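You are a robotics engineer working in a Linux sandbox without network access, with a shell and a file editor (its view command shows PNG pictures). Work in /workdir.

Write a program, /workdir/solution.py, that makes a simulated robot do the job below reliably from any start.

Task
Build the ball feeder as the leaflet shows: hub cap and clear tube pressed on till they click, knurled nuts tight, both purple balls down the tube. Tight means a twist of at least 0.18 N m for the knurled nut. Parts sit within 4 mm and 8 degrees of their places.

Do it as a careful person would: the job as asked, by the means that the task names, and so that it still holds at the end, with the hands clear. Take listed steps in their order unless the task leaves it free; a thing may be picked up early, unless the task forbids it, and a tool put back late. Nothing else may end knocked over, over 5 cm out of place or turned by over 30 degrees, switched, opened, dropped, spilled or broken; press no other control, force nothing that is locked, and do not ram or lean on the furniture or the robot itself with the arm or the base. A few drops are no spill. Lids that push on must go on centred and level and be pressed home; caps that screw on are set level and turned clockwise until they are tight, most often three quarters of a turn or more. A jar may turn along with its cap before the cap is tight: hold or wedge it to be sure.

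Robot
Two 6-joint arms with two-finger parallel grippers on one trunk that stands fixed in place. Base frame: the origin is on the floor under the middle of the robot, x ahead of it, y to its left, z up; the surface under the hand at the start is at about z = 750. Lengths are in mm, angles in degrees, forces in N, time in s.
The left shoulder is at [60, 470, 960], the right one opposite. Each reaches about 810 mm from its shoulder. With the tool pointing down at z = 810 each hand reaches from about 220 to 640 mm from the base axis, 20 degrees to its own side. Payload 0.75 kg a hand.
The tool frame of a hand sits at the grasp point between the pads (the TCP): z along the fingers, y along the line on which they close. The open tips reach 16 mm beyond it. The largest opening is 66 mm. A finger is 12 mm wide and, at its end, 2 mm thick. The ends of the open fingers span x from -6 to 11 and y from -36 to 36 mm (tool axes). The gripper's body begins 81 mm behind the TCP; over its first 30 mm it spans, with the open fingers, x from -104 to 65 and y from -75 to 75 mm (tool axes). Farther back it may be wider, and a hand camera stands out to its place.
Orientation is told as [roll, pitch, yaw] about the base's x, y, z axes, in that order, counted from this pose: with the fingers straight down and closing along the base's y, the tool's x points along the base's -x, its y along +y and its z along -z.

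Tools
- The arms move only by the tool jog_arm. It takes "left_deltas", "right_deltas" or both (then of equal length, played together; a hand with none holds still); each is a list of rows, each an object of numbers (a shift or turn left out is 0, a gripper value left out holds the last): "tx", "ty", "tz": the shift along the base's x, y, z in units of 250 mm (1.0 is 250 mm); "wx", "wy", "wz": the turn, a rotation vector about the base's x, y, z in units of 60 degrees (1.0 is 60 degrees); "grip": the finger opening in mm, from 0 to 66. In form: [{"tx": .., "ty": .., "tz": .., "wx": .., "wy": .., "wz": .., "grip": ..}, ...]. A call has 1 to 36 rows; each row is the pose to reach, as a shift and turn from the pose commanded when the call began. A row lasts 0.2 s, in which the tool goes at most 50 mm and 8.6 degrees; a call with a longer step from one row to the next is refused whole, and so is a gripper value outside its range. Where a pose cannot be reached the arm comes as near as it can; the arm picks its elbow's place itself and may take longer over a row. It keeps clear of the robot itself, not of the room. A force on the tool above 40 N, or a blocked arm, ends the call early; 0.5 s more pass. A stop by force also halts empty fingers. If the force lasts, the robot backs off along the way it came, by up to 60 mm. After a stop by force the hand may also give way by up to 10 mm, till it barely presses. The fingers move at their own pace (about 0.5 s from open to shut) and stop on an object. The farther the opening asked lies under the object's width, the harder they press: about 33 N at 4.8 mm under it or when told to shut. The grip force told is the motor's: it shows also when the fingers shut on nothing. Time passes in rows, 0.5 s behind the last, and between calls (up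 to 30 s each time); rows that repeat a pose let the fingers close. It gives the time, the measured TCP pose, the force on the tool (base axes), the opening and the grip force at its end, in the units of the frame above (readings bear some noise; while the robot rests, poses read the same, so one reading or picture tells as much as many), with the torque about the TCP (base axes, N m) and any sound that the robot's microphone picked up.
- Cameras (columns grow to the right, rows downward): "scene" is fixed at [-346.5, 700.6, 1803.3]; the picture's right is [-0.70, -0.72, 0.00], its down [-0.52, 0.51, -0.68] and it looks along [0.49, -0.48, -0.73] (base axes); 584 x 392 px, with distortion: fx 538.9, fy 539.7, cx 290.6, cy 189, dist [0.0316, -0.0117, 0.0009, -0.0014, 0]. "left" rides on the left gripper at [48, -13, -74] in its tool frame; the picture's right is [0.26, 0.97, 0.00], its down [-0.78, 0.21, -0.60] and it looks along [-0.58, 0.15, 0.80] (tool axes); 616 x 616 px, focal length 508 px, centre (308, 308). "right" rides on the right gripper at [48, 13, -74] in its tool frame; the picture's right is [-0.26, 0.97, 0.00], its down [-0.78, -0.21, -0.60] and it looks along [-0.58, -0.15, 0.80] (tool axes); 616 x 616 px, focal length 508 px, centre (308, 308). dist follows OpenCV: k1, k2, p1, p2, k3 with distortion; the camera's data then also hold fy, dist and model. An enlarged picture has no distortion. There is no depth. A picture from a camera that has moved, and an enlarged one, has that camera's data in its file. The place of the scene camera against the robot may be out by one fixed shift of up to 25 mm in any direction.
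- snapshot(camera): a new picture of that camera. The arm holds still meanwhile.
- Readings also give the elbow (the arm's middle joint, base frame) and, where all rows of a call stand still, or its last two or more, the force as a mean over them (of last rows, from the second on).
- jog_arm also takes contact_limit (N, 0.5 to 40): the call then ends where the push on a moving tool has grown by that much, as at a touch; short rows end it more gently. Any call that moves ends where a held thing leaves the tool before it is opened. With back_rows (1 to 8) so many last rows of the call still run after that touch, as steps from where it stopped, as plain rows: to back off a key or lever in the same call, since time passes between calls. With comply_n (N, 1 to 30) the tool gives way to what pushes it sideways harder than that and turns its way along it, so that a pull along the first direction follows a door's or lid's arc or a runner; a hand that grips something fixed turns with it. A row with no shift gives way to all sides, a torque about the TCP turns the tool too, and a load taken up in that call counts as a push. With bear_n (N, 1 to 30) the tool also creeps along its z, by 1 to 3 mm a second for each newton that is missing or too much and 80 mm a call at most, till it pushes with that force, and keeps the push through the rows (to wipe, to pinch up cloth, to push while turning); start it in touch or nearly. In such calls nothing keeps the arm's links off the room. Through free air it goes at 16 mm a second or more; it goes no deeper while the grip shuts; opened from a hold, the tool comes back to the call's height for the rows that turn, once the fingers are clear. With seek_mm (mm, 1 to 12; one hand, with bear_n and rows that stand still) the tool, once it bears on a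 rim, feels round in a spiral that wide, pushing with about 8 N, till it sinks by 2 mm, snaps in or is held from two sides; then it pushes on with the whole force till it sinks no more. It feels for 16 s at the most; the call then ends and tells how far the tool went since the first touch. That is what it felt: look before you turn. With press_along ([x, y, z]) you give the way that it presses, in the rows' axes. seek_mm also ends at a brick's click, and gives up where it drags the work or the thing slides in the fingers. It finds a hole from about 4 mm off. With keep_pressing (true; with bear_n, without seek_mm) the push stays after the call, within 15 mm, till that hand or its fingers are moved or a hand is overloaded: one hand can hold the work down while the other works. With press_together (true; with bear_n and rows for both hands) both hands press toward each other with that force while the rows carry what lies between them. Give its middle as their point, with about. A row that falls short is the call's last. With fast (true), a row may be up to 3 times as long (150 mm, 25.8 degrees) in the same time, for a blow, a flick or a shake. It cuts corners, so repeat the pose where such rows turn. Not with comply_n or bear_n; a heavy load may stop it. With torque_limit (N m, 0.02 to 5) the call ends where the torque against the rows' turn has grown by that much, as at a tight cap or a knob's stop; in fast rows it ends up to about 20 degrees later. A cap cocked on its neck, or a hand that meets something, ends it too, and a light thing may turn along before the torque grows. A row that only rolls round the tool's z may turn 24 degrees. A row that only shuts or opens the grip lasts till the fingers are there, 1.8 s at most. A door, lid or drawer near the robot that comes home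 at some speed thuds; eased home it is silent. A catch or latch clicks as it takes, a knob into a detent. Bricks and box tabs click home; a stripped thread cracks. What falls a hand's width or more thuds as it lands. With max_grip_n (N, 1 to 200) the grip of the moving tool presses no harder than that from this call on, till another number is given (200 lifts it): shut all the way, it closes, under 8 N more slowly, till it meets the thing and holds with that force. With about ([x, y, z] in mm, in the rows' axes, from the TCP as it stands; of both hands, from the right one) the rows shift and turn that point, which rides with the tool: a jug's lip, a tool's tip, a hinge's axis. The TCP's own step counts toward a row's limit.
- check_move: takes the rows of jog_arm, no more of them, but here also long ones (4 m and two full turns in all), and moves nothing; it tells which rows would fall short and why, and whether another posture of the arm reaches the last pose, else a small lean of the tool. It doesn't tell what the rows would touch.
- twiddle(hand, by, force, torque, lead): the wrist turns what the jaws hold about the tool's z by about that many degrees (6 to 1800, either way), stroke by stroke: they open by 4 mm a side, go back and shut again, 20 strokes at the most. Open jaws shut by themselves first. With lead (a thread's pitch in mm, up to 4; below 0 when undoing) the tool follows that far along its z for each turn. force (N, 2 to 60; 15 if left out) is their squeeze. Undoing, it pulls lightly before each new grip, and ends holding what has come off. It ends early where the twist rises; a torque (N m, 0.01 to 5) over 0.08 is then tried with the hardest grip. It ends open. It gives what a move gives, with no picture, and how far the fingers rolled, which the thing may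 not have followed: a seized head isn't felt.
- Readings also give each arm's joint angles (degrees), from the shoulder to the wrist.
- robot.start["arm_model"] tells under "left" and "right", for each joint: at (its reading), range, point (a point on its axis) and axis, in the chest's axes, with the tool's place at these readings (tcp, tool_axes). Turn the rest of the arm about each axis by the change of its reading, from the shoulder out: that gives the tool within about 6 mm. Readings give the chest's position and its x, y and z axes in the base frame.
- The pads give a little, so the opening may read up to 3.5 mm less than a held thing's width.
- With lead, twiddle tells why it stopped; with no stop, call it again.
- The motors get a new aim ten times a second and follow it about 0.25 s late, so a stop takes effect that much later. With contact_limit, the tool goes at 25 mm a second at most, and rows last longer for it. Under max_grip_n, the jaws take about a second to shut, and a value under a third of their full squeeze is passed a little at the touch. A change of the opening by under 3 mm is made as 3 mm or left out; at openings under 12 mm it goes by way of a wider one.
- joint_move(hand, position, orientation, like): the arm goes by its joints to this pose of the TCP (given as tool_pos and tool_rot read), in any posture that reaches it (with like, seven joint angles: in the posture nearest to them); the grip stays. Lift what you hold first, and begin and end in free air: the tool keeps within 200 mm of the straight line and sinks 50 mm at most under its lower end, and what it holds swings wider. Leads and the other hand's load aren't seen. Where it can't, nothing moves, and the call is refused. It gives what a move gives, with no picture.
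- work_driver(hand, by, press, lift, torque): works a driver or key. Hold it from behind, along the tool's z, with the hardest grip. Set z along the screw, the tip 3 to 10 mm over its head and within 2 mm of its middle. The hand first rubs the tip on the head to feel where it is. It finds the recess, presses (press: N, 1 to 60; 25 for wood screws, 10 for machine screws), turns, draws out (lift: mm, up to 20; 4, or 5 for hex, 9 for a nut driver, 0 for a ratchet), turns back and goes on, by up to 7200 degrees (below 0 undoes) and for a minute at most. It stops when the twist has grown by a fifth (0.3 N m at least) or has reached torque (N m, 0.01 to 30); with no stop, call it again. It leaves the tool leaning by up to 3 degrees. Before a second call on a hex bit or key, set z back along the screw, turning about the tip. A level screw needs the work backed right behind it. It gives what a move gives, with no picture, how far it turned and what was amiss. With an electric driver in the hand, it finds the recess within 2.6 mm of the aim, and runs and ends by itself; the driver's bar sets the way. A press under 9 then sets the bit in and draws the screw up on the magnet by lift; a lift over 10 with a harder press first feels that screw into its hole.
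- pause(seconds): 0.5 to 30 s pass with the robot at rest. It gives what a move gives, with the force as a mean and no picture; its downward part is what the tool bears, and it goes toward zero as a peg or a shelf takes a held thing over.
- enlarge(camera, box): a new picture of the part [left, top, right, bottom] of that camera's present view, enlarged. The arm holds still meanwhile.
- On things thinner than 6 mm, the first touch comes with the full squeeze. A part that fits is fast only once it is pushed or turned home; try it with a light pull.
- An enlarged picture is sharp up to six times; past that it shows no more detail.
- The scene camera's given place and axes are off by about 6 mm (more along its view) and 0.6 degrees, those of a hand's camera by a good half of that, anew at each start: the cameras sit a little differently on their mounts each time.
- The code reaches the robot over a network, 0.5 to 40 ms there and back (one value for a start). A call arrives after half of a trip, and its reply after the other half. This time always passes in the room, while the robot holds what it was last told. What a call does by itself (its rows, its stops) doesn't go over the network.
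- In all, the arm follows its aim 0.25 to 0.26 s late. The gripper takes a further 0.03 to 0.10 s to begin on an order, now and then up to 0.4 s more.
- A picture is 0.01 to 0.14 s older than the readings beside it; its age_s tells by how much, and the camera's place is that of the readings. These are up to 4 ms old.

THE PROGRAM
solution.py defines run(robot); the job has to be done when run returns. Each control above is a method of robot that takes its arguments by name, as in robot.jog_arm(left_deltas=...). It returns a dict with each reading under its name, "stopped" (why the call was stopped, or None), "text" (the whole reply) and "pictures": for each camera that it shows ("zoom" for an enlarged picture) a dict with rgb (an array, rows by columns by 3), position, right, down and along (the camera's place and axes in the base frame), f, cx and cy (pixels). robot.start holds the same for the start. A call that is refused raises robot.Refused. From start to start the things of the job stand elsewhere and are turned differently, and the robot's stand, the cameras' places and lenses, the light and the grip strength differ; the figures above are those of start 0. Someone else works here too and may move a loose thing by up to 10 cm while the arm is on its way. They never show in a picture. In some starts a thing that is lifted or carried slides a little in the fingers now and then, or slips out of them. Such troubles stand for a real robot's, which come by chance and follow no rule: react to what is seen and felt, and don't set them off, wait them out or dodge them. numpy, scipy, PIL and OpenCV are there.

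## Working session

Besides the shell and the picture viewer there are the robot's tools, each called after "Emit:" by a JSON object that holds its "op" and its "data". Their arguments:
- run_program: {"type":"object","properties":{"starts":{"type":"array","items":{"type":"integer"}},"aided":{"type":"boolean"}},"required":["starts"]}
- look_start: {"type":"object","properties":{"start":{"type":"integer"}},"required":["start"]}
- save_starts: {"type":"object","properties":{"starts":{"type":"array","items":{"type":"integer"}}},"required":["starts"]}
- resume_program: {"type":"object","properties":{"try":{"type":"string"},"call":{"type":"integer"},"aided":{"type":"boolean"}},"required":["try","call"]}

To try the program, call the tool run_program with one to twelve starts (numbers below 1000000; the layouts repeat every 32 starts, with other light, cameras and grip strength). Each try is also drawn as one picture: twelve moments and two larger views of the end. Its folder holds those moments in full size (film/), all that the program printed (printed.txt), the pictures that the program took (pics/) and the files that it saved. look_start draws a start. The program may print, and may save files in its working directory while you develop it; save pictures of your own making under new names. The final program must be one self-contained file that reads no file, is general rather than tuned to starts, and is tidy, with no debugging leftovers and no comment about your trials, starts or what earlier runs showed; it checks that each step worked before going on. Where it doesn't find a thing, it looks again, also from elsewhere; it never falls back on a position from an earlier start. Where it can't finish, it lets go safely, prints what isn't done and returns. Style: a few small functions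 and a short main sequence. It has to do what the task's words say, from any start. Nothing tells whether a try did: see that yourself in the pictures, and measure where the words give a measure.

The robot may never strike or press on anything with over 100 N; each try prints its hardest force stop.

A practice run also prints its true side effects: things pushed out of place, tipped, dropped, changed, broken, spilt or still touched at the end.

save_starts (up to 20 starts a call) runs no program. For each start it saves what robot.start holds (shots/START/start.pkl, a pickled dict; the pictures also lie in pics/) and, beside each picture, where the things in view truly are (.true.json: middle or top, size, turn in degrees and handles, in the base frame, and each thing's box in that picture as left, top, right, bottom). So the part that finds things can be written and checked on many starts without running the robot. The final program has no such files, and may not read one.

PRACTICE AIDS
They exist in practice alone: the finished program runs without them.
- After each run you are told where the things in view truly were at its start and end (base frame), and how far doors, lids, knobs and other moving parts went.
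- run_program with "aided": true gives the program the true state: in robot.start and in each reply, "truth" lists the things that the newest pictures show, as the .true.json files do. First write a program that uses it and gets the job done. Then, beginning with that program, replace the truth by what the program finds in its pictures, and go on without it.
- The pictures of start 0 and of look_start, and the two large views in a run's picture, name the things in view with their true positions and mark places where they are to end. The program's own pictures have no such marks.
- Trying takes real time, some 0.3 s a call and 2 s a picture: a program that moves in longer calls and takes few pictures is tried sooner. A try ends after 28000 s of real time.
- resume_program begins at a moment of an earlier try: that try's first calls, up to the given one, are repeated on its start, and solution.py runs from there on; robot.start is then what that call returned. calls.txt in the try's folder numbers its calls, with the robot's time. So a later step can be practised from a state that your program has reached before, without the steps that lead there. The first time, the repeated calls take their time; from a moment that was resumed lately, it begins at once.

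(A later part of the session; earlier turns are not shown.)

```bash
cd /workdir; cat src/d_arm.py
```

```text
# ---------------------------------------------------------------- the arms

UPPER_ARM, UPPER_BEND, FOREARM, HAND_LENGTH = 305.85, 11.228, 300, 200
JOINT_LOW = np.array([-150, -60, 33, -110, 14, -168])
JOINT_HIGH = np.array([150, 67, 158, 110, 120, 168])
JOINT_SLACK = np.array([.12, .55, .35, .1, .2, .1])
SLACK_GROWTH = np.array([0, .007, .002, 0, 0, 0])  # for each degree that the upper arm leans out
PITCH_JOINTS = np.array([0, 1, 1, 0, 1, 0])
JOINT_STIFFNESS = np.array([80, 330, 300, 60, 100, 25])  # N m per radian
ROW_KEYS = ("tx", "ty", "tz", "wx", "wy", "wz")
ROW_UNITS = np.array([250, 250, 250, 60, 60, 60])
OPEN = 66
DECK_FRONT, DECK_TOP, COLUMN_RADIUS = 123, -127, 80
# How far the joint zeros, the camera's mount and the shoulder's place may be off, and the board slide.
CALIBRATION_DOUBT = np.r_[[3] * 6, [.15] * 3, [.2] * 3, 999, 999, 10, .3, .3, .3, 3, 3, .3]


def forward(angles):
    """Tool poses in the shoulder's frame."""
    q = np.radians(angles)
    upper, fore = q[..., 1] + np.radians(UPPER_BEND), q[..., 1] + q[..., 2]
    out = UPPER_ARM * np.sin(upper) + FOREARM * np.sin(fore)
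    wrist = [out * np.cos(q[..., 0]), out * np.sin(q[..., 0]),
             UPPER_ARM * np.cos(upper) + FOREARM * np.cos(fore)]
    T = np.zeros(q.shape[:-1] + (4, 4)) + np.eye(4)
    T[..., :3, :3] = (Rotation.from_euler("ZY", np.stack([q[..., 0], fore], -1))
                      * Rotation.from_euler("ZYZ", q[..., 3:])).as_matrix()
    T[..., :3, 3] = np.stack(wrist, -1) + HAND_LENGTH * T[..., :3, 2]
    return T


def backward(T):
    """Joint angles for tool poses in the shoulder's frame; out of reach, the arm is stretched."""
    x, y, z = np.moveaxis(T[..., :3, 3] - HAND_LENGTH * T[..., :3, 2], -1, 0)
    span = (x * x + y * y + z * z - UPPER_ARM ** 2 - FOREARM ** 2) / (2 * UPPER_ARM * FOREARM)
    elbow, swing = np.arccos(np.clip(span, -1, .985)), np.arctan2(y, x)
    upper = np.arctan2(np.hypot(x, y), z) - np.arctan2(FOREARM * np.sin(elbow),
                                                       UPPER_ARM + FOREARM * np.cos(elbow))
    c, s, cf, sf = np.cos(swing), np.sin(swing), np.cos(upper + elbow), np.sin(upper + elbow)
    axes = np.array([[c * cf, s * cf, -sf], [-s, c, 0 * c], [c * sf, s * sf, cf]])
    Q = np.moveaxis(axes, (0, 1), (-2, -1)) @ T[..., :3, :3]
    angles = [swing, upper, elbow, np.arctan2(Q[..., 1, 2], Q[..., 0, 2]),
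              np.arccos(np.clip(Q[..., 2, 2], -1, 1)), np.arctan2(Q[..., 2, 1], -Q[..., 2, 0])]
    return np.degrees(np.stack(angles, -1)) + (0, -UPPER_BEND, UPPER_BEND, 0, 0, 0)


def deck_room(T):
    """How far the hand is from the robot's deck and the arm's column, for tool poses in the shoulder's frame."""
    x, y, z = np.moveaxis(T[..., :3, :3] @ HAND_POINTS.T + T[..., :3, 3:], -2, 0)
    return np.minimum(np.maximum(x - DECK_FRONT, z - DECK_TOP), np.hypot(x, y) - COLUMN_RADIUS).min(-1)


def between(corners, step=.5):
    """A dense path of joint angles through the corners."""
    legs = [np.linspace(a, b, int(np.abs(b - a).max() / step) + 2) for a, b in zip(corners, corners[1:])]
    return np.vstack(legs)


class Arm:
    """One arm: its readings, its calibration against the bench, and its moves."""

    def __init__(self, robot, side):
        self.robot, self.side, self.sign = robot, side, 1 if side == "left" else -1
        self.shoulder = np.array([60, 470 * self.sign, 960])
        self.slack, self.held, self.fixes, self.mat_tone = np.zeros(6), None, [], None
        self.clicked, self.older_fixes = False, 0
        self.read(robot.start)
        self.aimed = self.angles
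        given = View(robot.start["pictures"][side]).given
        self.mount = inv(pose(self.shoulder) @ forward(self.angles)) @ given
        self.expected = np.r_[np.zeros(12), self.shoulder - (470, -40, 757), np.zeros(6)]
        self.calibration = self.expected.copy()

    def read(self, reply):
        T = pose(np.array(reply[self.side + "_tool_pos"]) - self.shoulder)
        T[:3, :3] = Rotation.from_euler("xyz", reply[self.side + "_tool_rot"], degrees=True).as_matrix()
        self.angles, self.reply = backward(T @ FINGERS_DOWN), reply
        self.clicked |= "snap" in str(reply.get("heard"))
        self.gap = reply[self.side + "_finger_gap"]
        self.force = np.array(reply[self.side + "_contact_force"])
        self.torque = np.array(reply[self.side + "_ft_torque"])
        return reply

    def tool(self, angles=None, calibration=None):
        """Where the tool truly is at these joint readings."""
        x = self.calibration if calibration is None else calibration
        return pose(x[12:15], x[15:18]) @ forward((self.angles if angles is None else angles) + x[:6])

    def camera(self, angles, calibration=None):
        x = self.calibration if calibration is None else calibration
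        return self.tool(angles, x) @ pose(x[6:9], x[9:12]) @ self.mount

    def joints(self, T):
        x = self.calibration
        return backward(inv(pose(x[12:15], x[15:18])) @ T) - x[:6]

    def room(self, angles):
        """The room to the deck, both as the robot reckons it and as it truly is."""
        return np.minimum(deck_room(forward(angles)), deck_room(forward(angles + self.calibration[:6])))

    def strain(self, angles):
        """A cost that grows toward the joints' limits and the deck, and is infinite beyond them."""
        room = np.minimum(angles - JOINT_LOW, JOINT_HIGH - angles) / (20, 6, 14, 70, 20, 30)
        room = np.concatenate([room, self.room(angles)[..., None] / 24], -1)
        return np.where((room > 0).all(-1), (np.maximum(0, 1 - room) ** 2).sum(-1), np.inf)

    def add_fix(self, angles, T, information):
        """Takes in a measured pose of the camera."""
        spread = inv(information + np.eye(6) * 1e-3) + np.diag(np.repeat([.15, .03], 3) ** 2)
        self.fixes.append((angles, T, np.linalg.cholesky(inv(spread)).T))
        self.recalibrate(angles)

    def fixed_poses(self, calibration):
        """The measured poses of the camera, the older ones as they are after the work board's slide."""
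        x, y, angle = calibration[18:]
        poses = np.array([T for _, T, _ in self.fixes])
        poses[:self.older_fixes] = pose((x, y, 0), (0, 0, angle)) @ poses[:self.older_fixes]
        return poses

    def allow_slide(self):
        """Notes that the work board may have slid on the table since the fixes so far."""
        poses = self.fixed_poses(self.calibration)
        self.fixes = [(angles, T, weight) for (angles, _, weight), T in zip(self.fixes, poses)]
        self.older_fixes, self.calibration[18:] = len(poses), 0

    def recalibrate(self, angles):
        """Fits the calibration to all fixes, most closely to those near these joint angles."""
        readings, _, weights = map(np.array, zip(*self.fixes))
        near = np.exp(-(norm(readings - angles, axis=1) / 25) ** 2)
        weights = weights * (.3 + .7 * near)[:, None, None]

        def misfit(x):
            errors = weights @ offset(self.camera(readings, x), self.fixed_poses(x))[..., None]
            return np.r_[errors.ravel(), (x - self.expected) / CALIBRATION_DOUBT]

        self.calibration = least_squares(misfit, self.calibration, loss="soft_l1", f_scale=1.5).x

    def learn_mount(self, views):
        """Finds the open fingers in the views, which tells where the tool is for the camera."""
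        tips = Shape([finger(side, np.add(FINGER_TIP, (0, self.gap / 2, 0))) for side in (-1, 1)])
        keep = tips.edges[:, 2] > -15
        tips.edges, tips.is_hole = tips.edges[keep], tips.is_hole[keep]
        for view in views:
            view.T, view.fingers = self.mount, []
        shifts = patch(9, .75, np.arange(-18, 18.1, 1.5)) @ self.mount[:3, :3].T
        scores = sum(view.contrast(tips, np.eye(4), "grey", shifts, band=1)[0] for view in views)
        T, met = fit(views, tips, pose(shifts[scores.argmax()]), [2, 2, 2, .3, .3, .3],
                     (1.2, .8, .6, .4, .4))
        if met > .7:
            self.expected[6:12] = offset(inv(T), np.eye(4))
            self.calibration[6:12] = self.expected[6:12]
            self.recalibrate(self.angles)
        return met > .7

    def picture(self, box=None):
        """A new view, posed as the calibration has it."""
        if box is None:
            picture = self.robot.snapshot(camera=self.side)["pictures"][self.side]
        else:
            picture = self.robot.enlarge(camera=self.side, box=box)["pictures"]["zoom"]
        view = View(picture, self.mat_tone)
        self.mat_tone = view.mat_tone
        view.angles = self.angles = backward(pose(-self.shoulder) @ view.given @ inv(self.mount))
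        self.place(view)
        return view

    def place(self, view):
        view.T = self.camera(view.angles)
        tool = inv(view.T) @ self.tool(view.angles)
        view.fingers = [(FINGERS[k], tool @ pose((0, k * self.gap / 2, 0))) for k in (-1, 1)]
        if self.held:
            view.fingers.append((self.held.kind.shape, tool @ self.held.hold))

    def send(self, steps, grip=None, **options):
        """One call of the arm: steps are shifts and turns from the pose commanded last."""
        rows = [dict(zip(ROW_KEYS, (step / ROW_UNITS).tolist())) for step in steps]
        if grip is not None:
            rows[0]["grip"] = float(np.clip(grip, 0, OPEN))
        try:
            reply = self.read(self.robot.jog_arm(**{self.side + "_deltas": rows}, **options))
        except self.robot.Refused as refusal:
            raise Trouble("a move was refused: %s" % refusal)
        if reply["stopped"] or "out of reach" in reply["text"]:
            self.aimed, self.slack = self.angles, np.zeros(6)
            why = reply["stopped"] or "out of reach"
            raise (Resisted if "torque grew" in why else Trouble)("the %s arm: %s" % (self.side, why))
        if self.lost_hold():
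            raise Trouble("the %s slipped out of the fingers" % self.held.name)

    def lost_hold(self):
        return self.held is not None and self.gap < self.held.width - 4

    def origin(self, trust):
        """Where a move starts: with full trust at the readings, with none where the last was aimed."""
        return self.aimed + trust * (self.angles - self.aimed)

    def follow(self, path, pace=40., trust=1., led=1, **options):
        """Runs along a dense path of joint angles, leading the led joints by their friction's slack."""
        path = np.vstack([self.origin(trust), path])
        aims, haste = [path[0] + self.slack], 3 if options.get("fast") else 1
        for before, after in zip(path, path[1:]):
            band = JOINT_SLACK + SLACK_GROWTH * max(after[1], 0)
            self.slack = np.clip(self.slack + 4 * led * (after - before), -band, band)
            aims.append(after + self.slack)
        aims, self.aimed = np.array(aims), path[-1]
        steps = offset(forward(aims[1:]), forward(aims[:-1]))
        spent = np.maximum(norm(steps[:, :3], axis=1) / pace, norm(steps[:, 3:], axis=1) / min(pace, 8))
        spent = np.r_[0, np.cumsum(spent / haste + 1e-9)]
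        speeds = np.ones(int(spent[-1] + 1.9))
        speeds[[0, -1]] = .55
        marks = np.r_[0, np.cumsum(speeds), speeds.sum()] * spent[-1] / speeds.sum()
        poses = forward(np.array([np.interp(marks, spent, joint) for joint in aims.T]).T)
        for first in range(0, len(poses) - 1, 36):
            self.send(offset(poses[first + 1:first + 37], poses[first]), **options)

    def straight(self, *goals, pace=10., trust=1., **options):
        """Moves the tool along straight lines through the poses."""
        path, start = [], self.tool(self.origin(trust))
        for goal in goals:
            step = offset(goal, start)
            n = int(norm(step) / 2) + 2
            path += [moved(start, step * k / n) for k in range(1, n + 1)]
            start = goal
        self.follow(self.joints(np.array(path)), pace, trust, **options)

    def shift(self, step, pace=6.):
        """Moves the command on by the step, whatever holds the tool up."""
        self.straight(moved(self.tool(self.aimed), step), pace=pace, trust=0)

    def correct(self, step):
        """Shifts the tool by a small step. It goes up and down for it, since joints at rest stick."""
        aim = moved(self.tool(self.aimed), step)
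        self.straight(above(aim, 10), aim, pace=5, trust=0, led=PITCH_JOINTS)

    def aim_at(self, angles):
        poses = forward(np.linspace(self.aimed, angles, 4))
        self.aimed = angles
        self.send(offset(poses[1:], poses[0]))

    def push(self, point, force):
        """Leads the soft joints on, so that the point pushes harder by about this force."""
        local = carry(inv(self.tool()), point)
        shifts = np.array([carry(T, local) - point for T in self.tool(self.angles + .01 * np.eye(6))])
        self.aim_at(self.aimed + np.degrees(shifts @ force / np.radians(.01) / 1000 / JOINT_STIFFNESS))

    def relax(self):
        """Takes the command back to where the tool is, so that it presses on nothing."""
        self.aimed, self.slack = self.aimed + self.slack, np.zeros(6)
        self.aim_at(self.angles)

    def grip(self, opening, rows=1, **options):
        self.send(np.zeros((rows, 6)), opening, **options)
```

```bash
cd /workdir; cat src/e_bench.py src/f_plan.py
```

```text
# ---------------------------------------------------------------- the bench

SIGHT_LINE = unit(np.array([-.38, 0, .95]))
# For the left arm (mirrored for the right): the point looked at, its distance, yaw and tilt.
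BASE_VIEWS = [((-20, 0, 20), 290, -70, -10), ((-30, 20, 20), 290, 5, 10)]
MAT_VIEWS = [((-150, 40, 0), 330, -50, -18), ((-20, 190, 0), 330, -10, 0),
             ((-165, 170, 0), 330, -40, -22), ((-150, 320, 0), 330, 30, -15),
             ((-30, 360, 0), 330, -20, -10)]


class Part:
    """One part of the kit, and its seat on the part that takes it (its host; None is the base).

    The entry is how far above its seat the part first meets something. T is its pose if that is
    known, the hold its pose in the hand, and the leads are places where to look for it.
    The fall is where it slipped out, and the failures are the arms and tool poses of failed grips.
    It is placed once it was let go on its seat, and mounted once it was seen there.
    """

    def __init__(self, name, host, seat, entry):
        self.name, self.kind, self.host, self.seat, self.entry = name, KINDS[name], host, seat, entry
        self.T, self.hold, self.fall, self.leads, self.failures = None, None, None, [], []
        self.placed = self.mounted = False

    @property
    def middle(self):
        return carry(self.T, self.kind.shape.middle)


def kit():
    """The parts in the leaflet's order."""
    servo = Part("servo", None, pose((0, 10, 18), (0, 0, -90)), 25.5)
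    bridge = Part("bridge", None, pose((32, 0, 56), (0, 0, 90)), 43)
    tube = Part("tube", bridge, pose((0, 0, 28)), 7)
    return [servo, Part("chute", None, pose((-22, -37.1, 18), (0, 0, -90)), 3),
            Part("shelf", None, pose((32, 0, 51), (0, 0, 90)), 48),
            Part("wheel", servo, pose((10, 0, 39)), 37), Part("cap", servo, pose((10, 0, 69)), 7),
            bridge, *[Part("nut", None, pose((*post, 90)), 9) for post in POSTS],
            tube, *[Part("ball", tube, pose((0, 0, 53)), 0) for _ in range(2)]]


def shift_base(views, T, step, others, riders):
    """Shifts and turns the base by a few such steps, to where its outline suits the wood's colour."""
    shifts, options = patch(3 * step, step * .75), []
    for angle in np.arange(-3, 4) * step * .6:
        U = T @ spin(angle)
        hiding = others + [(shape, U @ V) for shape, V in riders]
        sums = [view.contrast(SLAB, U, "wood", shifts, hiding, step) for view in views]
        worth = sum(total for total, _ in sums) / (sum(count for _, count in sums) + 50)
        worth -= .01 * (norm(shifts, axis=1) + abs(angle)) / step
        options.append((worth.max(), pose(shifts[worth.argmax()]) @ U))
    return max(options, key=lambda option: option[0])[1]


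class Bench:
    """What is known of the work place, and looking and moving about in it."""

    def __init__(self, robot):
        self.robot, self.arms = robot, [Arm(robot, "left"), Arm(robot, "right")]
        self.base, self.parts, self.busy = np.eye(4), kit(), self.arms[0]

    def things(self, but=()):
        """The shape and pose of all that stands on the bench."""
        return [(BASE, self.base), (FITTINGS, np.eye(4))] + [
            (p.kind.shape, p.T) for p in self.parts if p.T is not None and p not in but]

    def loose(self):
        """The parts that are neither placed nor in a hand."""
        return [p for p in self.parts if not p.placed and all(arm.held is not p for arm in self.arms)]

    def perched(self, part):
        """Whether the part was last seen up on the work."""
        return part.T is not None and BASE.distance(carry(inv(self.base) @ part.T, part.kind.skin)) < 5

    def seat(self, part):
        return (part.host.T if part.host else self.base) @ part.seat

    def clearance(self, points, but=(), reach=30., dip=0):
        """How near the points come to anything on the bench, or to a level that far under its top."""
        on_mat = ((points[:, :2] > MAT[0] - 2) & (points[:, :2] < MAT[1] + 2)).all(1)
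        reach = min(reach, (points[:, 2] - np.where(on_mat, 0, TABLE_LEVEL)).min() + dip)
        low, high = points.min(0), points.max(0)
        for shape, T in self.things(but) + [(BACK_OF_TABLE, np.eye(4))]:
            middle = carry(T, shape.middle)
            if norm(middle - np.clip(middle, low, high)) < shape.radius + reach:
                reach = shape.distance(carry(inv(T), points), reach)
        return reach

    def load(self, arm):
        """Points on the hand and on what it holds, in the tool frame."""
        points = [PALM_SKIN, hand_skin(arm.gap)[::4]]
        if arm.held:
            points.append(carry(arm.held.hold, arm.held.kind.skin))
        return np.vstack(points)

    def travel(self, arm, goal, grip=OPEN):
        """Goes to the joint angles in an arc that is high enough, with the other arm out of the way."""
        for other in self.arms:
            if other is not arm:
                self.park(other)
        self.busy = arm
        self.arc(arm, goal, None if arm.held else grip)

    def arc(self, arm, goal, grip=None):
        load, ends, options = self.load(arm), np.array([arm.angles, goal]), []
        heights = arm.tool(ends)[:, 2, 3]
        levers = np.radians(norm(forward(ends)[:, :2, 3], axis=1))
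        for level in (0, 70, 100, 130, 170, 210, 250, 300):
            tops = ends - np.outer(np.maximum(level - heights, 0) / levers, np.eye(6)[1])
            path = between(tops, 2.5)
            gaps = [self.clearance(carry(T, load)) for T in arm.tool(path)] + [7 * arm.room(path).min()]
            options.append((min(gaps), -level, tops))
            if min(gaps) > 25:
                break
        tops = max(options, key=lambda option: option[:2])[2]
        arm.follow(between([ends[0], *tops, ends[1]]), grip=grip)

    def park(self, arm):
        goal = np.array([-8 * arm.sign, 5, 85, 0, 90, 0])
        if np.abs(arm.angles - goal).max() > 5:
            self.arc(arm, goal)

    def aim(self, arm, point, distance, yaw, tilt, lowest=0):
        """Joint angles from which the camera sees the point well, turned about as wished."""
        wishes = [(abs(a) / 30 + abs(b - tilt) / 10, hand_pose(yaw + a, b))
                  for a in range(-180, 180, 15) for b in np.r_[tilt, -40:51:10]]
        costs, poses = map(np.array, zip(*wishes))
        poses[:, :3, 3] = point - poses[:, :3, :3] @ (arm.mount[:3, 3] * (1, 0, 1) + distance * SIGHT_LINE)
        angles, load = arm.joints(poses), self.load(arm)
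        costs = costs + arm.strain(angles) + np.where(poses[:, 2, 3] < lowest, np.inf, 0)
        for i in np.argsort(costs)[:np.isfinite(costs).sum()]:
            if self.clearance(carry(poses[i], load)) > 22:
                return angles[i]
        return None

    def look(self, arm, box=None):
        """Takes a picture and lets its grid lines refine the arm's calibration."""
        view = arm.picture(box)
        fix = fix_camera(view, view.grid_lines(), view.T, (2, .5))
        say("   look", fix and offset(fix[0], view.T))
        if fix:
            arm.add_fix(view.angles, *fix)
            arm.place(view)
        return view

    def anchor(self, arm, view, reach):
        """Fixes a camera that is far off: the grid gives all but whole steps, the base gives those."""
        lines = view.grid_lines()
        fix = len(lines[0]) > 400 and fix_camera(view, lines, rough_camera(view, lines), (10, 2))
        if not fix:
            return False
        steps, scores = np.arange(-reach, reach + 1, GRID), []
        shifts = [pose((x, y, 0)) for x in steps for y in steps]
        for shift in shifts:
            view.T = shift @ fix[0]
            total, count = view.contrast(SLAB, np.eye(4), "wood", np.zeros((1, 3)), band=4)
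            scores.append(total[0] / (count + 150))
        best = np.argsort(scores)[::-1]
        if scores[best[0]] < .35 or scores[best[0]] < 1.15 * scores[best[1]]:
            return False
        arm.add_fix(view.angles, shifts[best[0]] @ fix[0], fix[1])
        return True

    def calibrate(self, arm):
        """Finds the base from high up, then views it from several sides."""
        views = []
        for x, y, yaw in ((300, 130, -20), (340, 40, -30), (270, 200, -15), (380, 120, -40), (300, 0, 0)):
            T = pose((x, y * arm.sign, 1060) - arm.shoulder) @ hand_pose(yaw * arm.sign)
            self.travel(arm, backward(T))
            views.append(arm.picture())
            if self.anchor(arm, views[-1], 220):
                break
        else:
            raise Trouble("the feeder's base was not found")
        for point, distance, yaw, tilt in BASE_VIEWS:
            point = np.multiply(point, (1, arm.sign, 1))
            self.travel(arm, self.aim(arm, point, distance, yaw * arm.sign, tilt, 150))
            views.append(arm.picture())
            self.anchor(arm, views[-1], 40)
        views += self.sweep(arm)
        if not arm.learn_mount(views[:4]) and not arm.learn_mount(views[4:]):
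            raise Trouble("the %s camera does not show its fingers" % arm.side)
        for view in views:
            arm.place(view)
        return views

    def sweep(self, arm, turn=0):
        """Views of this arm's half of the mat."""
        views = []
        for point, distance, yaw, tilt in MAT_VIEWS:
            point = np.multiply(point, (1, arm.sign, 1))
            goal = self.aim(arm, point, distance, (yaw + turn) * arm.sign, tilt, 150)
            if goal is not None:
                self.travel(arm, goal)
                views.append(self.look(arm))
        return views

    def nearest_arm(self, point):
        return min(self.arms, key=lambda arm: norm(arm.calibration[12:14] - point[:2]))

    def view_round(self, arm, point, distance, turns, tilt=0):
        """Views of the point from several sides."""
        x, y = point[:2] - arm.calibration[12:14]
        views = []
        for turn in turns:
            goal = self.aim(arm, point, distance, np.degrees(np.arctan2(y, x)) + turn, tilt, 70)
            if goal is not None:
                self.travel(arm, goal)
                views.append(self.look(arm))
        return views

    def follow_base(self, views, searches=((), (3, 1.5), (8, 4, 2), (12, 12, 8, 4, 2), (32, 20, 12, 8, 4, 2))):
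        """Fits the base, which may have slid, with all that is mounted on it. Gives the share that fits."""
        mounted = [part for part in self.parts if part.mounted and part.T is not None]
        riders = [(part.kind.shape, inv(self.base) @ part.T) for part in mounted if part.name != "tube"]
        others, results = self.things(mounted)[1:], []
        for steps in searches:
            T = self.base
            for step in steps:
                T = shift_base(views, T, step, others, riders)
            results.append(fit(views, BASE, T, (3, 3, .01, .01, .01, 2), (4, 3, 2, 1.5, 1, .7, .5), others,
                               riders=riders))
            say("   base", offset(results[-1][0], self.base)[[0, 1, 5]], "at", offset(results[-1][0], np.eye(4))[[0, 1, 5]], "met %.2f" % results[-1][1])
            if results[-1][1] > .7:
                break
        return max(results, key=lambda result: result[1])

    def check_base(self, view):
        """Lets the base follow a view that shows it well. False if the view speaks against its pose."""
        if len(view.outline(BASE, self.base, self.things()[1:])[0]) < 100:
            return True
        T, met = self.follow_base([view], [()])
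        if met > .72:
            self.move_base(T)
        return met > .45

    def find_base(self):
        """Views the work from two sides with an empty hand, from more if the base is not clear."""
        arm = min(self.arms, key=lambda arm: (arm.held is not None, arm is not self.busy))
        for distance, turns in ((270, (30, -35)), (350, (-60, 0, 55))):
            views = self.view_round(arm, carry(self.base, (0, 0, 30)), distance, turns)
            T, met = self.follow_base(views)
            if met > .55:
                self.move_base(T)
                return views
        raise Trouble("the feeder's base was not found")

    def allow_slide(self):
        for arm in self.arms:
            arm.allow_slide()

    def move_base(self, T):
        for part in self.parts:
            if part.mounted and part.T is not None:
                part.T = T @ inv(self.base) @ part.T
        self.base = T


# ---------------------------------------------------------------- choosing grips

APPROACH = 70
HAND_CORNERS = np.vstack([PALM_SKIN[ConvexHull(PALM_SKIN).vertices], FINGER_TIP])
PUT_DOWN_COST = 4


def reach_costs(arm, tools, lift):
    """How awkward the tool poses are for the arm, with the way to them from behind and from above."""
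    stages = (tools, tools @ pose((0, 0, -APPROACH)), above(tools, lift))
    tilt, roll = 180 - lean(tools), np.abs(tools[..., 2, 1])
    return np.max([arm.strain(arm.joints(T)) for T in stages], 0) + (tilt / 45) ** 2 + (roll / .15) ** 2


def finger_room(bench, part, T, tool, gap):
    """How much room the hand has round the part at the pose T, and on its way there."""
    palm = carry(tool, np.vstack([PALM_SKIN, PALM_SKIN[::3] - (0, 0, APPROACH)]))
    return min(bench.clearance(carry(tool, hand_skin(gap)), [part], 8, dip=6),
               bench.clearance(palm, [part], 24) / 3, part.kind.shape.distance(carry(inv(T), palm), 16) / 2)


def crowding(room):
    return 6 * (1 - min(room, 8) / 8) ** 2 if room > .8 else np.inf


class Station:
    """A place of a part, and for each arm, like pose and grip what it costs to hold the part there."""

    def __init__(self, bench, part, T, lift=40, rest=False):
        self.bench, self.part, self.T, self.rest, self.checked = bench, part, T, rest, set()
        self.poses = T @ part.kind.symmetry
        self.tools = self.poses[:, None] @ part.kind.grips
        lowest = (self.tools[..., 2, :3] @ HAND_CORNERS.T).min(-1) + self.tools[..., 2, 3]
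        usable = (np.abs(self.tools[..., 2, 1]) < .6) & (self.tools[..., 2, 2] < -.15)
        usable &= lowest > floor_under(T[:3, 3]) + .8
        self.costs = np.full((2,) + usable.shape, np.inf)
        if usable.any():
            for costs, arm in zip(self.costs, bench.arms):
                costs[usable] = reach_costs(arm, self.tools[usable], lift)

    def check(self, side, grip):
        """Adds the cost of crowding to the best like pose. True if it was added before."""
        like = self.costs[side, :, grip].argmin()
        if (like, grip) in self.checked:
            return True
        gap = self.part.kind.widths[grip] + 7
        room = finger_room(self.bench, self.part, self.T, self.tools[like, grip], gap)
        self.costs[:, like, grip] += crowding(room)
        self.checked.add((like, grip))
        return False


def rest_places(bench, part):
    """Free places on the mat where the part can be put down to be gripped anew."""
    kind, others, groups = part.kind, bench.things([part]), []
    obstacles = np.vstack([carry(T, shape.skin(15)) for shape, T in others[:1] + others[2:]]
                          + [FITTINGS.skin(25)])[:, :2]
    middle = (bench.arms[0].calibration[13] + bench.arms[1].calibration[13]) / 2
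    spots = np.array([(x, y) for x in range(-150, 41, 10) for y in range(-300, 301, 10)], float)
    room = norm(spots[:, None] - obstacles, axis=2).min(1)
    worth = np.where(room > 20, np.minimum(room, 60) - .1 * np.abs(spots[:, 1] - middle), -np.inf)
    postures = kind.stands[:]
    if part.T is not None and min(abs(lean(part.T) - lean(T)) for T in postures) > 15:
        postures.append(pose(-part.T[:3, 3]) @ part.T)
    turns = [spin(yaw) @ posture for posture in postures
             for yaw in range(0, 360 // len(kind.symmetry) if posture[2, 2] > .99 else 360, 20)]

    def free(T):
        points = carry(T, kind.skin)
        return (floor_under(points + (-8, 0, 0)).min() == 0
                and bench.clearance(points + (0, 0, 12), [part], 12) > 11
                and norm(points[::5, None, :2] - obstacles, axis=2).min() > 12)

    while sum(map(bool, groups)) < 10 and np.isfinite(worth.max()):
        spot = spots[worth.argmax()]
        worth[norm(spots - spot, axis=1) < 45] = -np.inf
        groups.append(list(filter(free, (resting(kind.shape, turn, spot) for turn in turns))))
    return sum(groups, [])


def cheapest_route(stations):
    """The cost and the carries (from, to, arm, grip) that bring a part from the first to the last."""
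    grip_costs = stations[0].part.kind.grip_costs
    costs = np.array([station.costs.min(1) for station in stations])
    while True:
        to_go, rounds = np.r_[np.full(len(stations) - 1, np.inf), 0], []
        for _ in range(4 if len(stations) > 2 else 1):
            arrive = costs + to_go[:, None, None]
            arrive[0] = np.inf
            total = (costs + arrive.min(0) + grip_costs).reshape(len(stations), -1)
            rounds.append((total.argmin(1), arrive.argmin(0)))
            to_go = np.r_[total.min(1)[:-1] + PUT_DOWN_COST, 0]
        if not np.isfinite(to_go[0]):
            return np.inf, []
        route, here = [], 0
        for choices, targets in rounds[::-1]:
            side, grip = divmod(choices[here], len(grip_costs))
            route.append((here, targets[side, grip], side, grip))
            here = targets[side, grip]
            if here == len(stations) - 1:
                break
        fresh = [k for a, b, side, grip in route for k in (a, b) if not stations[k].check(side, grip)]
        if not fresh:
            return to_go[0] - PUT_DOWN_COST, [(stations[a], stations[b], *way) for a, b, *way in route]
        for k in fresh:
            costs[k] = stations[k].costs.min(1)


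def levelled(kind, T):
    """The like pose of a round part whose y axis is level."""
    if kind.name == "ball":
        return pose(carry(T, kind.shape.middle) - kind.shape.middle)
    return T @ spin(np.degrees(np.arctan2(T[2, 1], T[2, 0]))) if kind.round else T


def plan(bench, part):
    """The next carry: the arm, the part's pose, the grip, and a place to rest it or None for its seat."""
    here = Station(bench, part, levelled(part.kind, part.T))
    for side, tool in part.failures:
        here.costs[side] += 3 * np.exp(-3 * ((here.tools - tool)[..., :3, :3] ** 2).sum((-2, -1)))
    seat = Station(bench, part, bench.seat(part), part.entry + 30)
    seat.costs[..., part.kind.grip_costs >= MAKESHIFT] = np.inf
    cost, route = cheapest_route([here, seat])
    if cost > PUT_DOWN_COST + 3:
        rests = [Station(bench, part, T, rest=True) for T in rest_places(bench, part)]
        cost, route = cheapest_route([here, *rests, seat])
    if not route:
        raise Trouble("no way to carry the " + part.name)
    _, target, side, grip = route[0]
    say("plan", part.name, "cost %.1f" % cost, [(bench.arms[s].side, carry(part.kind.grips[g], PAD).round(1).tolist(), "tilts", [round(float(180 - lean(k.tools[k.costs[s, :, g].argmin(), g]))) for k in (a, b)], b.T[:3, 3].round()) for a, b, s, g in route])
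    return bench.arms[side], here.poses[here.costs[side, :, grip].argmin()], grip, target.T if target.rest else None
```

```bash
cd /workdir; cat src/g_handle.py src/h_mount.py
```

```text
# ---------------------------------------------------------------- looking for parts, picking and placing

FINE = (2, 1.5, 1, .7, .5, .4)


def search(bench, views, parts, fall=None):
    """Gives those of the parts a pose that the views show. Returns the places of weaker finds."""
    kind, others = parts[0].kind, bench.things(parts)
    finds = Search(views, kind, others).finds()
    if fall is not None and not (finds and finds[0][0] > CLEAR):
        finds += [(.75 * score, T) for score, T in TumbleSearch(views, kind, others, fall).finds()]
        finds.sort(key=lambda find: -find[0])
    say("search", kind.name, *["%.2f %s %.0f |" % (s, T[:3, 3].round(1), lean(T)) for s, T in finds[:4]])
    sure = [T for score, T in finds if score > FOUND][:len(parts)]
    for part, T in zip(parts, sorted(sure, key=lambda T: -T[1, 3])):
        part.T = T
    return [carry(T, kind.shape.middle) for score, T in finds[len(sure):] if score > SUSPECT][:2]


def survey(bench, views):
    """Seeks all loose parts whose place is not known in these views."""
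    for kind in KINDS.values():
        missing = [part for part in bench.loose() if part.kind is kind and part.T is None]
        suspects = search(bench, views, missing) if missing else []
        for part in missing:
            part.leads = suspects[:]


def locate(bench, part):
    """Measures a loose part from near by. If it is not there, looks all over the bench from new sides."""
    fallen = part.fall is not None
    part.leads = [part.fall] * fallen + part.leads
    for turn in (0, -50, 45, None):
        for _ in range(5):
            if part.T is None and not part.leads:
                break
            spot = part.leads.pop(0) if part.T is None else part.middle
            distance, turns = (250, (-55, -5, 45)) if fallen else (200, (-40, 35))
            views = bench.view_round(bench.nearest_arm(spot), spot, distance + part.kind.shape.radius, turns)
            if bench.perched(part):
                score, part.T = refine(views, part.kind, part.T, bench.things([part]), (2, 2, 2, 3, 3, 3))
                if score > FOUND:
                    return
            part.T = None
            search(bench, views, [part], spot if fallen else None)
            if part.T is not None and norm(part.middle - spot) < 30:
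                return
        if turn is not None:
            survey(bench, [view for arm in bench.arms for view in bench.sweep(arm, turn)])
    raise Trouble("the %s was not found" % part.name)


def track(bench, part, views):
    """Refines the pose of a loose part. Trouble if it is not where it was."""
    others = bench.things([part])
    score, T = refine(views, part.kind, part.T, others, (2, 2, .3, .5, .5, 3))
    say("   track %.2f" % score, offset(T, part.T))
    newest = agreement(views[-1:], part.kind, T, others)[0]
    if score < .8 * FOUND or newest < .15 or norm(offset(T, part.T)[:3]) > 6:
        raise Trouble("the %s is not where it was" % part.name)
    part.T = T


def opening(bench, part, tool, width):
    """The widest opening of the fingers that leaves them room round the part."""
    gaps = [min(width + margin, OPEN) for margin in (20, 15, 11, 8)]
    return max(gaps, key=lambda gap: min(finger_room(bench, part, part.T, tool, gap), (gap - width) / 2.5))


def line_up(arm, goal, points, tolerance, tries):
    """Corrects the tool's pose till the points that ride with it are over their places, and low enough."""
    for _ in range(tries):
        errors = carry(goal, points) - carry(arm.tool(), points)
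        say("   line_up %.2f" % norm(errors[:, :2], axis=1).max(), errors.mean(0), offset(goal, arm.tool())[3:])
        if norm(errors[:, :2], axis=1).max() < tolerance and errors[:, 2].mean() > -1.5:
            break
        arm.correct(.8 * offset(goal, arm.tool()))


def pick(bench, arm, part, grip):
    """Grips the part and lifts it."""
    hold, width = inv(part.kind.grips[grip]), part.kind.widths[grip]

    def tool(back=0):
        return part.T @ inv(hold) @ pose((0, 0, -back))

    bench.travel(arm, arm.joints(tool(APPROACH)))
    views = [bench.look(arm)]
    track(bench, part, views)
    arm.straight(tool(30), pace=14)
    views.append(bench.look(arm))
    track(bench, part, views)
    gap = opening(bench, part, tool(), width)
    arm.straight(tool(14), grip=gap)
    arm.straight(tool(), pace=6)
    line_up(arm, tool(), [PAD], 1.2, 3)
    before = inv(arm.tool()) @ part.T
    arm.grip(0, 2)
    say("   closed", arm.gap, arm.reply[arm.side + "_grasp_force"], "moved", offset(before @ inv(part.T) @ arm.tool(), np.eye(4)))
    if not width - 5.5 < arm.gap < width + 2:
        arm.grip(gap)
        arm.straight(tool(APPROACH))
        raise Trouble("the grip missed the " + part.name)
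    part.hold = part.grasp = squared(moved(before, offset(inv(arm.tool()) @ part.T, before) / 2), hold)
    arm.held, part.T, part.width, part.leads, part.fall = part, None, arm.gap, [part.middle], None
    arm.straight(above(arm.tool(), max(45, part.entry + 10)))


def squared(hold, wish):
    """The hold once the fingers have centred the part and turned it square to their pads."""
    step = offset(hold @ inv(wish) @ pose(PAD), pose(PAD)) * (1, 0, 1, 0, 1, 0)
    return moved(pose(PAD), step) @ pose(-PAD) @ wish


def check_hold(arm, view):
    """Measures how the part lies in the fingers, where it may have slid."""
    part, view = arm.held, copy(view)
    view.T, view.fingers = inv(arm.tool(view.angles)) @ view.T, view.fingers[:2]
    score, part.hold = polish([view], part.kind, part.grasp, (), (.6, .15, .6, .2, 1.5, .2), FINE, PAD)
    say("   hold %.2f" % score, offset(part.hold @ inv(part.grasp) @ pose(PAD), pose(PAD)), "gap", arm.gap)
    shifts, guesses, slides = patch(10.5, 1.5)[:, [0, 2, 1]], [], []
    for pitch in range(-32, 33, 4) if part.name != "ball" else [0]:
        T = pose(PAD, (0, pitch, 0)) @ pose(-PAD) @ part.grasp
        worth = agreement([view], part.kind, T, (), shifts, 1.5) - .002 * (norm(shifts, axis=1) + abs(pitch) / 2)
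        guesses.append((worth.max(), pose(shifts[worth.argmax()]) @ T))
    for _, guess in sorted(guesses, key=lambda guess: -guess[0])[:3]:
        other, T = polish([view], part.kind, guess, (), (2, .15, 2, .2, 4, .2), FINE, PAD)
        slides.append((other - .005 * norm(offset(T, part.grasp)[3:]), T))
    other, T = max(slides, key=lambda slide: slide[0])
    say("   other %.2f" % other)
    if other > max(score + .12, FOUND):
        say("   SLID %.2f" % other, offset(T @ inv(part.grasp) @ pose(PAD), pose(PAD)))
        part.hold = part.grasp = T


def holding_costs(bench, arm, goal, lift):
    """For each like pose of the goal, what it costs to bring the part there as it is held."""
    part = arm.held
    likes = goal @ part.kind.symmetry
    tools = likes @ inv(part.hold)
    costs = np.where(tools[:, 2, 2] < 0, reach_costs(arm, tools, lift), np.inf)
    costs[costs > costs.min() + 6] = np.inf
    for i in np.flatnonzero(np.isfinite(costs)):
        costs[i] += crowding(max(1, finger_room(bench, part, likes[i], tools[i], arm.gap + 9)))
    return costs


def best_way(bench, arm, goal, lift):
    """The turn from the goal to the like pose that suits the hand best."""
    costs = holding_costs(bench, arm, goal, lift)
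    if not np.isfinite(costs.min()):
        raise Trouble("the %s cannot be brought there as it is held" % arm.held.name)
    return arm.held.kind.symmetry[costs.argmin()]


def let_go(bench, arm):
    """Opens the fingers as far as there is room, and backs away."""
    arm.relax()
    part, tool = arm.held, arm.tool()
    part.T, arm.held = tool @ part.hold, None
    arm.grip(opening(bench, part, tool, arm.gap + 1.5), 2)
    arm.straight(tool @ pose((0, 0, -15)), above(tool @ pose((0, 0, -45)), 25))


def lower_to(arm, goal, force=6.):
    """Lowers the tool to the goal, unless the force holds it up. Gives the height that is left."""
    for _ in range(12):
        height = arm.tool()[2, 3] - goal[2, 3]
        say("   lower", offset(arm.tool(), goal)[:3], "led %.1f" % (arm.tool()[2, 3] - arm.tool(arm.aimed)[2, 3]), arm.force)
        if height < .8 or arm.force[2] > force:
            break
        arm.shift(np.r_[0, 0, -np.clip(height + 2, 4, 20), 0, 0, 0])
    return arm.tool()[2, 3] - goal[2, 3]


def put_down(bench, arm, place):
    """Stands the part on the mat."""
    part = arm.held
    place = place @ best_way(bench, arm, place, 40)
    bench.travel(arm, arm.joints(above(place, 40) @ inv(part.hold)))
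    check_hold(arm, bench.look(arm))
    arm.straight(above(place, 12) @ inv(part.hold))
    arm.aimed = arm.angles
    if lower_to(arm, above(place, -.5) @ inv(part.hold)) > 8:
        raise Trouble("something lies under the " + part.name)
    let_go(bench, arm)


def set_aside(bench, arm):
    """Puts what the hand holds down on the free place that it reaches best."""
    places = rest_places(bench, arm.held)
    if not places:
        raise Trouble("there is no room for the " + arm.held.name)
    put_down(bench, arm, min(places, key=lambda T: holding_costs(bench, arm, T, 40).min()))


def fetch(bench, part):
    """Gets the part into a hand that can bring it to its seat, by way of rests on the mat if need be."""
    for _ in range(4):
        locate(bench, part)
        arm, part.T, grip, rest = plan(bench, part)
        part.failures.append((bench.arms.index(arm), part.T @ part.kind.grips[grip]))
        pick(bench, arm, part, grip)
        part.failures.pop()
        if rest is None:
            return arm
        put_down(bench, arm, rest)
    raise Trouble("no grip brings the %s to its seat" % part.name)


# ---------------------------------------------------------------- mounting

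CLICKING = ("cap", "tube")
# Rounds of tries to get a part in: how far beside the seat's middle each one aims.
AIMS = [[(0, 0)] * 3, [(0, 0), (.9, 0), (-.5, .8), (-.5, -.8)],
        [(0, 0), (1.1, 1.1), (-1.1, 1.1), (-1.1, -1.1), (1.1, -1.1)]]


def check_both(bench, arm):
    """Looks at the held part and the work below it. False if the work has moved."""
    view = bench.look(arm)
    check_hold(arm, view)
    arm.place(view)
    return bench.check_base(view)


def hover(bench, arm, part):
    """Brings the part over its seat. Gives the turn that it goes in with."""
    for sure in (False, True):
        way = best_way(bench, arm, bench.seat(part), part.entry + 30)
        bench.travel(arm, arm.joints(above(bench.seat(part) @ way, part.entry + 30) @ inv(part.hold)))
        if check_both(bench, arm) or sure:
            return way
        bench.find_base()


def slide_in(bench, arm, part, way, aim):
    """Lowers the part into its seat as far as it slides. False if it met a rim and was lifted again."""
    def tool(height):
        return pose((*aim, height)) @ bench.seat(part) @ way @ inv(part.hold)

    arm.straight(tool(part.entry + 16), pace=7)
    check_both(bench, arm)
    arm.straight(tool(part.entry + 4), pace=4)
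    ends = np.outer((-1, 1), (part.kind.shape.high[0] * (not part.kind.round), 0, 0))
    line_up(arm, tool(part.entry + 4), carry(part.hold @ inv(way), ends), .5, 5)
    arm.aimed = arm.angles
    entered = part.entry == 0 or lower_to(arm, tool(max(part.entry - 4, 0)), 7.5) < 1.5
    if entered and lower_to(arm, tool(0), 7.5) < 3.5:
        say("   left %.1f" % (arm.tool() - tool(0))[2, 3], arm.force)
        return True
    say("   RIM", offset(arm.tool() @ part.hold, tool(0) @ part.hold), aim)
    arm.relax()
    arm.straight(above(arm.tool(), 12), tool(part.entry + 26))
    return False


def insert(bench, arm, part):
    """Tries to slide the part in, and measures the work anew after each round of tries."""
    for aims in AIMS:
        way = hover(bench, arm, part)
        if any(slide_in(bench, arm, part, way, aim) for aim in aims):
            return
        bench.find_base()
    raise Trouble("the %s does not go in" % part.name)


def press(arm, point):
    """Presses down on the point harder and harder. True once something clicks."""
    lowest = arm.tool()[2, 3] - 8
    for force in (8, 13, 18, 23, 28, 32, 32):
        if arm.clicked or arm.tool()[2, 3] < lowest:
            break
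        arm.push(point, .8 * (arm.force * (.5, .5, 1) - (0, 0, force)))
        say("   push", force, arm.tool()[:3, 3], arm.force)
    return arm.clicked


def mount(bench, part):
    """Fetches the part and puts it on its seat."""
    say("=====", part.name)
    arm = fetch(bench, part)
    arm.clicked = False
    insert(bench, arm, part)
    part.placed = part.name not in CLICKING or press(arm, bench.seat(part)[:3, 3])
    let_go(bench, arm)
    if not part.placed:
        raise Trouble("the %s did not click" % part.name)


def review(bench, part):
    """Looks at the work and measures where the part sits. Trouble if that is not its seat."""
    kind, part.mounted = part.kind, False
    views = bench.find_base()
    seat, others = bench.seat(part), bench.things([part])
    if part.name == "nut":
        seat[2, 3] = min(part.T[2, 3], seat[2, 3])
    for turns in ((), (-70, 0, 70)):
        views += bench.view_round(bench.busy, seat[:3, 3], 220, turns)
        score, T = refine(views, kind, seat, others, (1, 1, 2, 2, 2, 2))
        step = offset(T, seat)
        seated = norm(step[:3]) < 3 and norm(step[3:]) < 5
        upright, met = fit(views, kind.shape, pose(step[:3] * seated) @ seat, (.7, .7, .7, .1, .1, 1.5),
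                           FINE[1:4], others)
        say("   review %.2f met %.2f" % (score, met), offset(T, bench.seat(part)), offset(upright, bench.seat(part)))
        if seated if score > FOUND else met > .5:
            part.T, part.mounted = upright, True
            return
    part.T, part.placed, part.fall = T if score > FOUND else None, False, seat[:3, 3]
    raise Trouble("the %s does not sit in its place" % part.name)


def review_balls(bench, ball):
    """Looks for the last ball at the foot of the tube: it stands that high only on top of the first."""
    ball.T, ball.leads, tube = None, [], ball.host
    if ball is not bench.parts[-1]:
        return
    views = bench.find_base()
    for turns in ((), (-60, 0, 60)):
        views += bench.view_round(bench.busy, tube.T[:3, 3], 200, turns, 15)
        crown = carry(tube.T, patch(3, 1.5, (9,)))
        shares = [sample(view.mask("lilac"), view.project(crown)).mean() / 255
                  for view in views if view.shows(crown, bench.things([tube])).all()]
        say("   balls", np.array(shares))
        if shares and np.median(shares) > .5:
            return
    ball.placed = False
    raise Trouble("the tube does not show both balls")
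```

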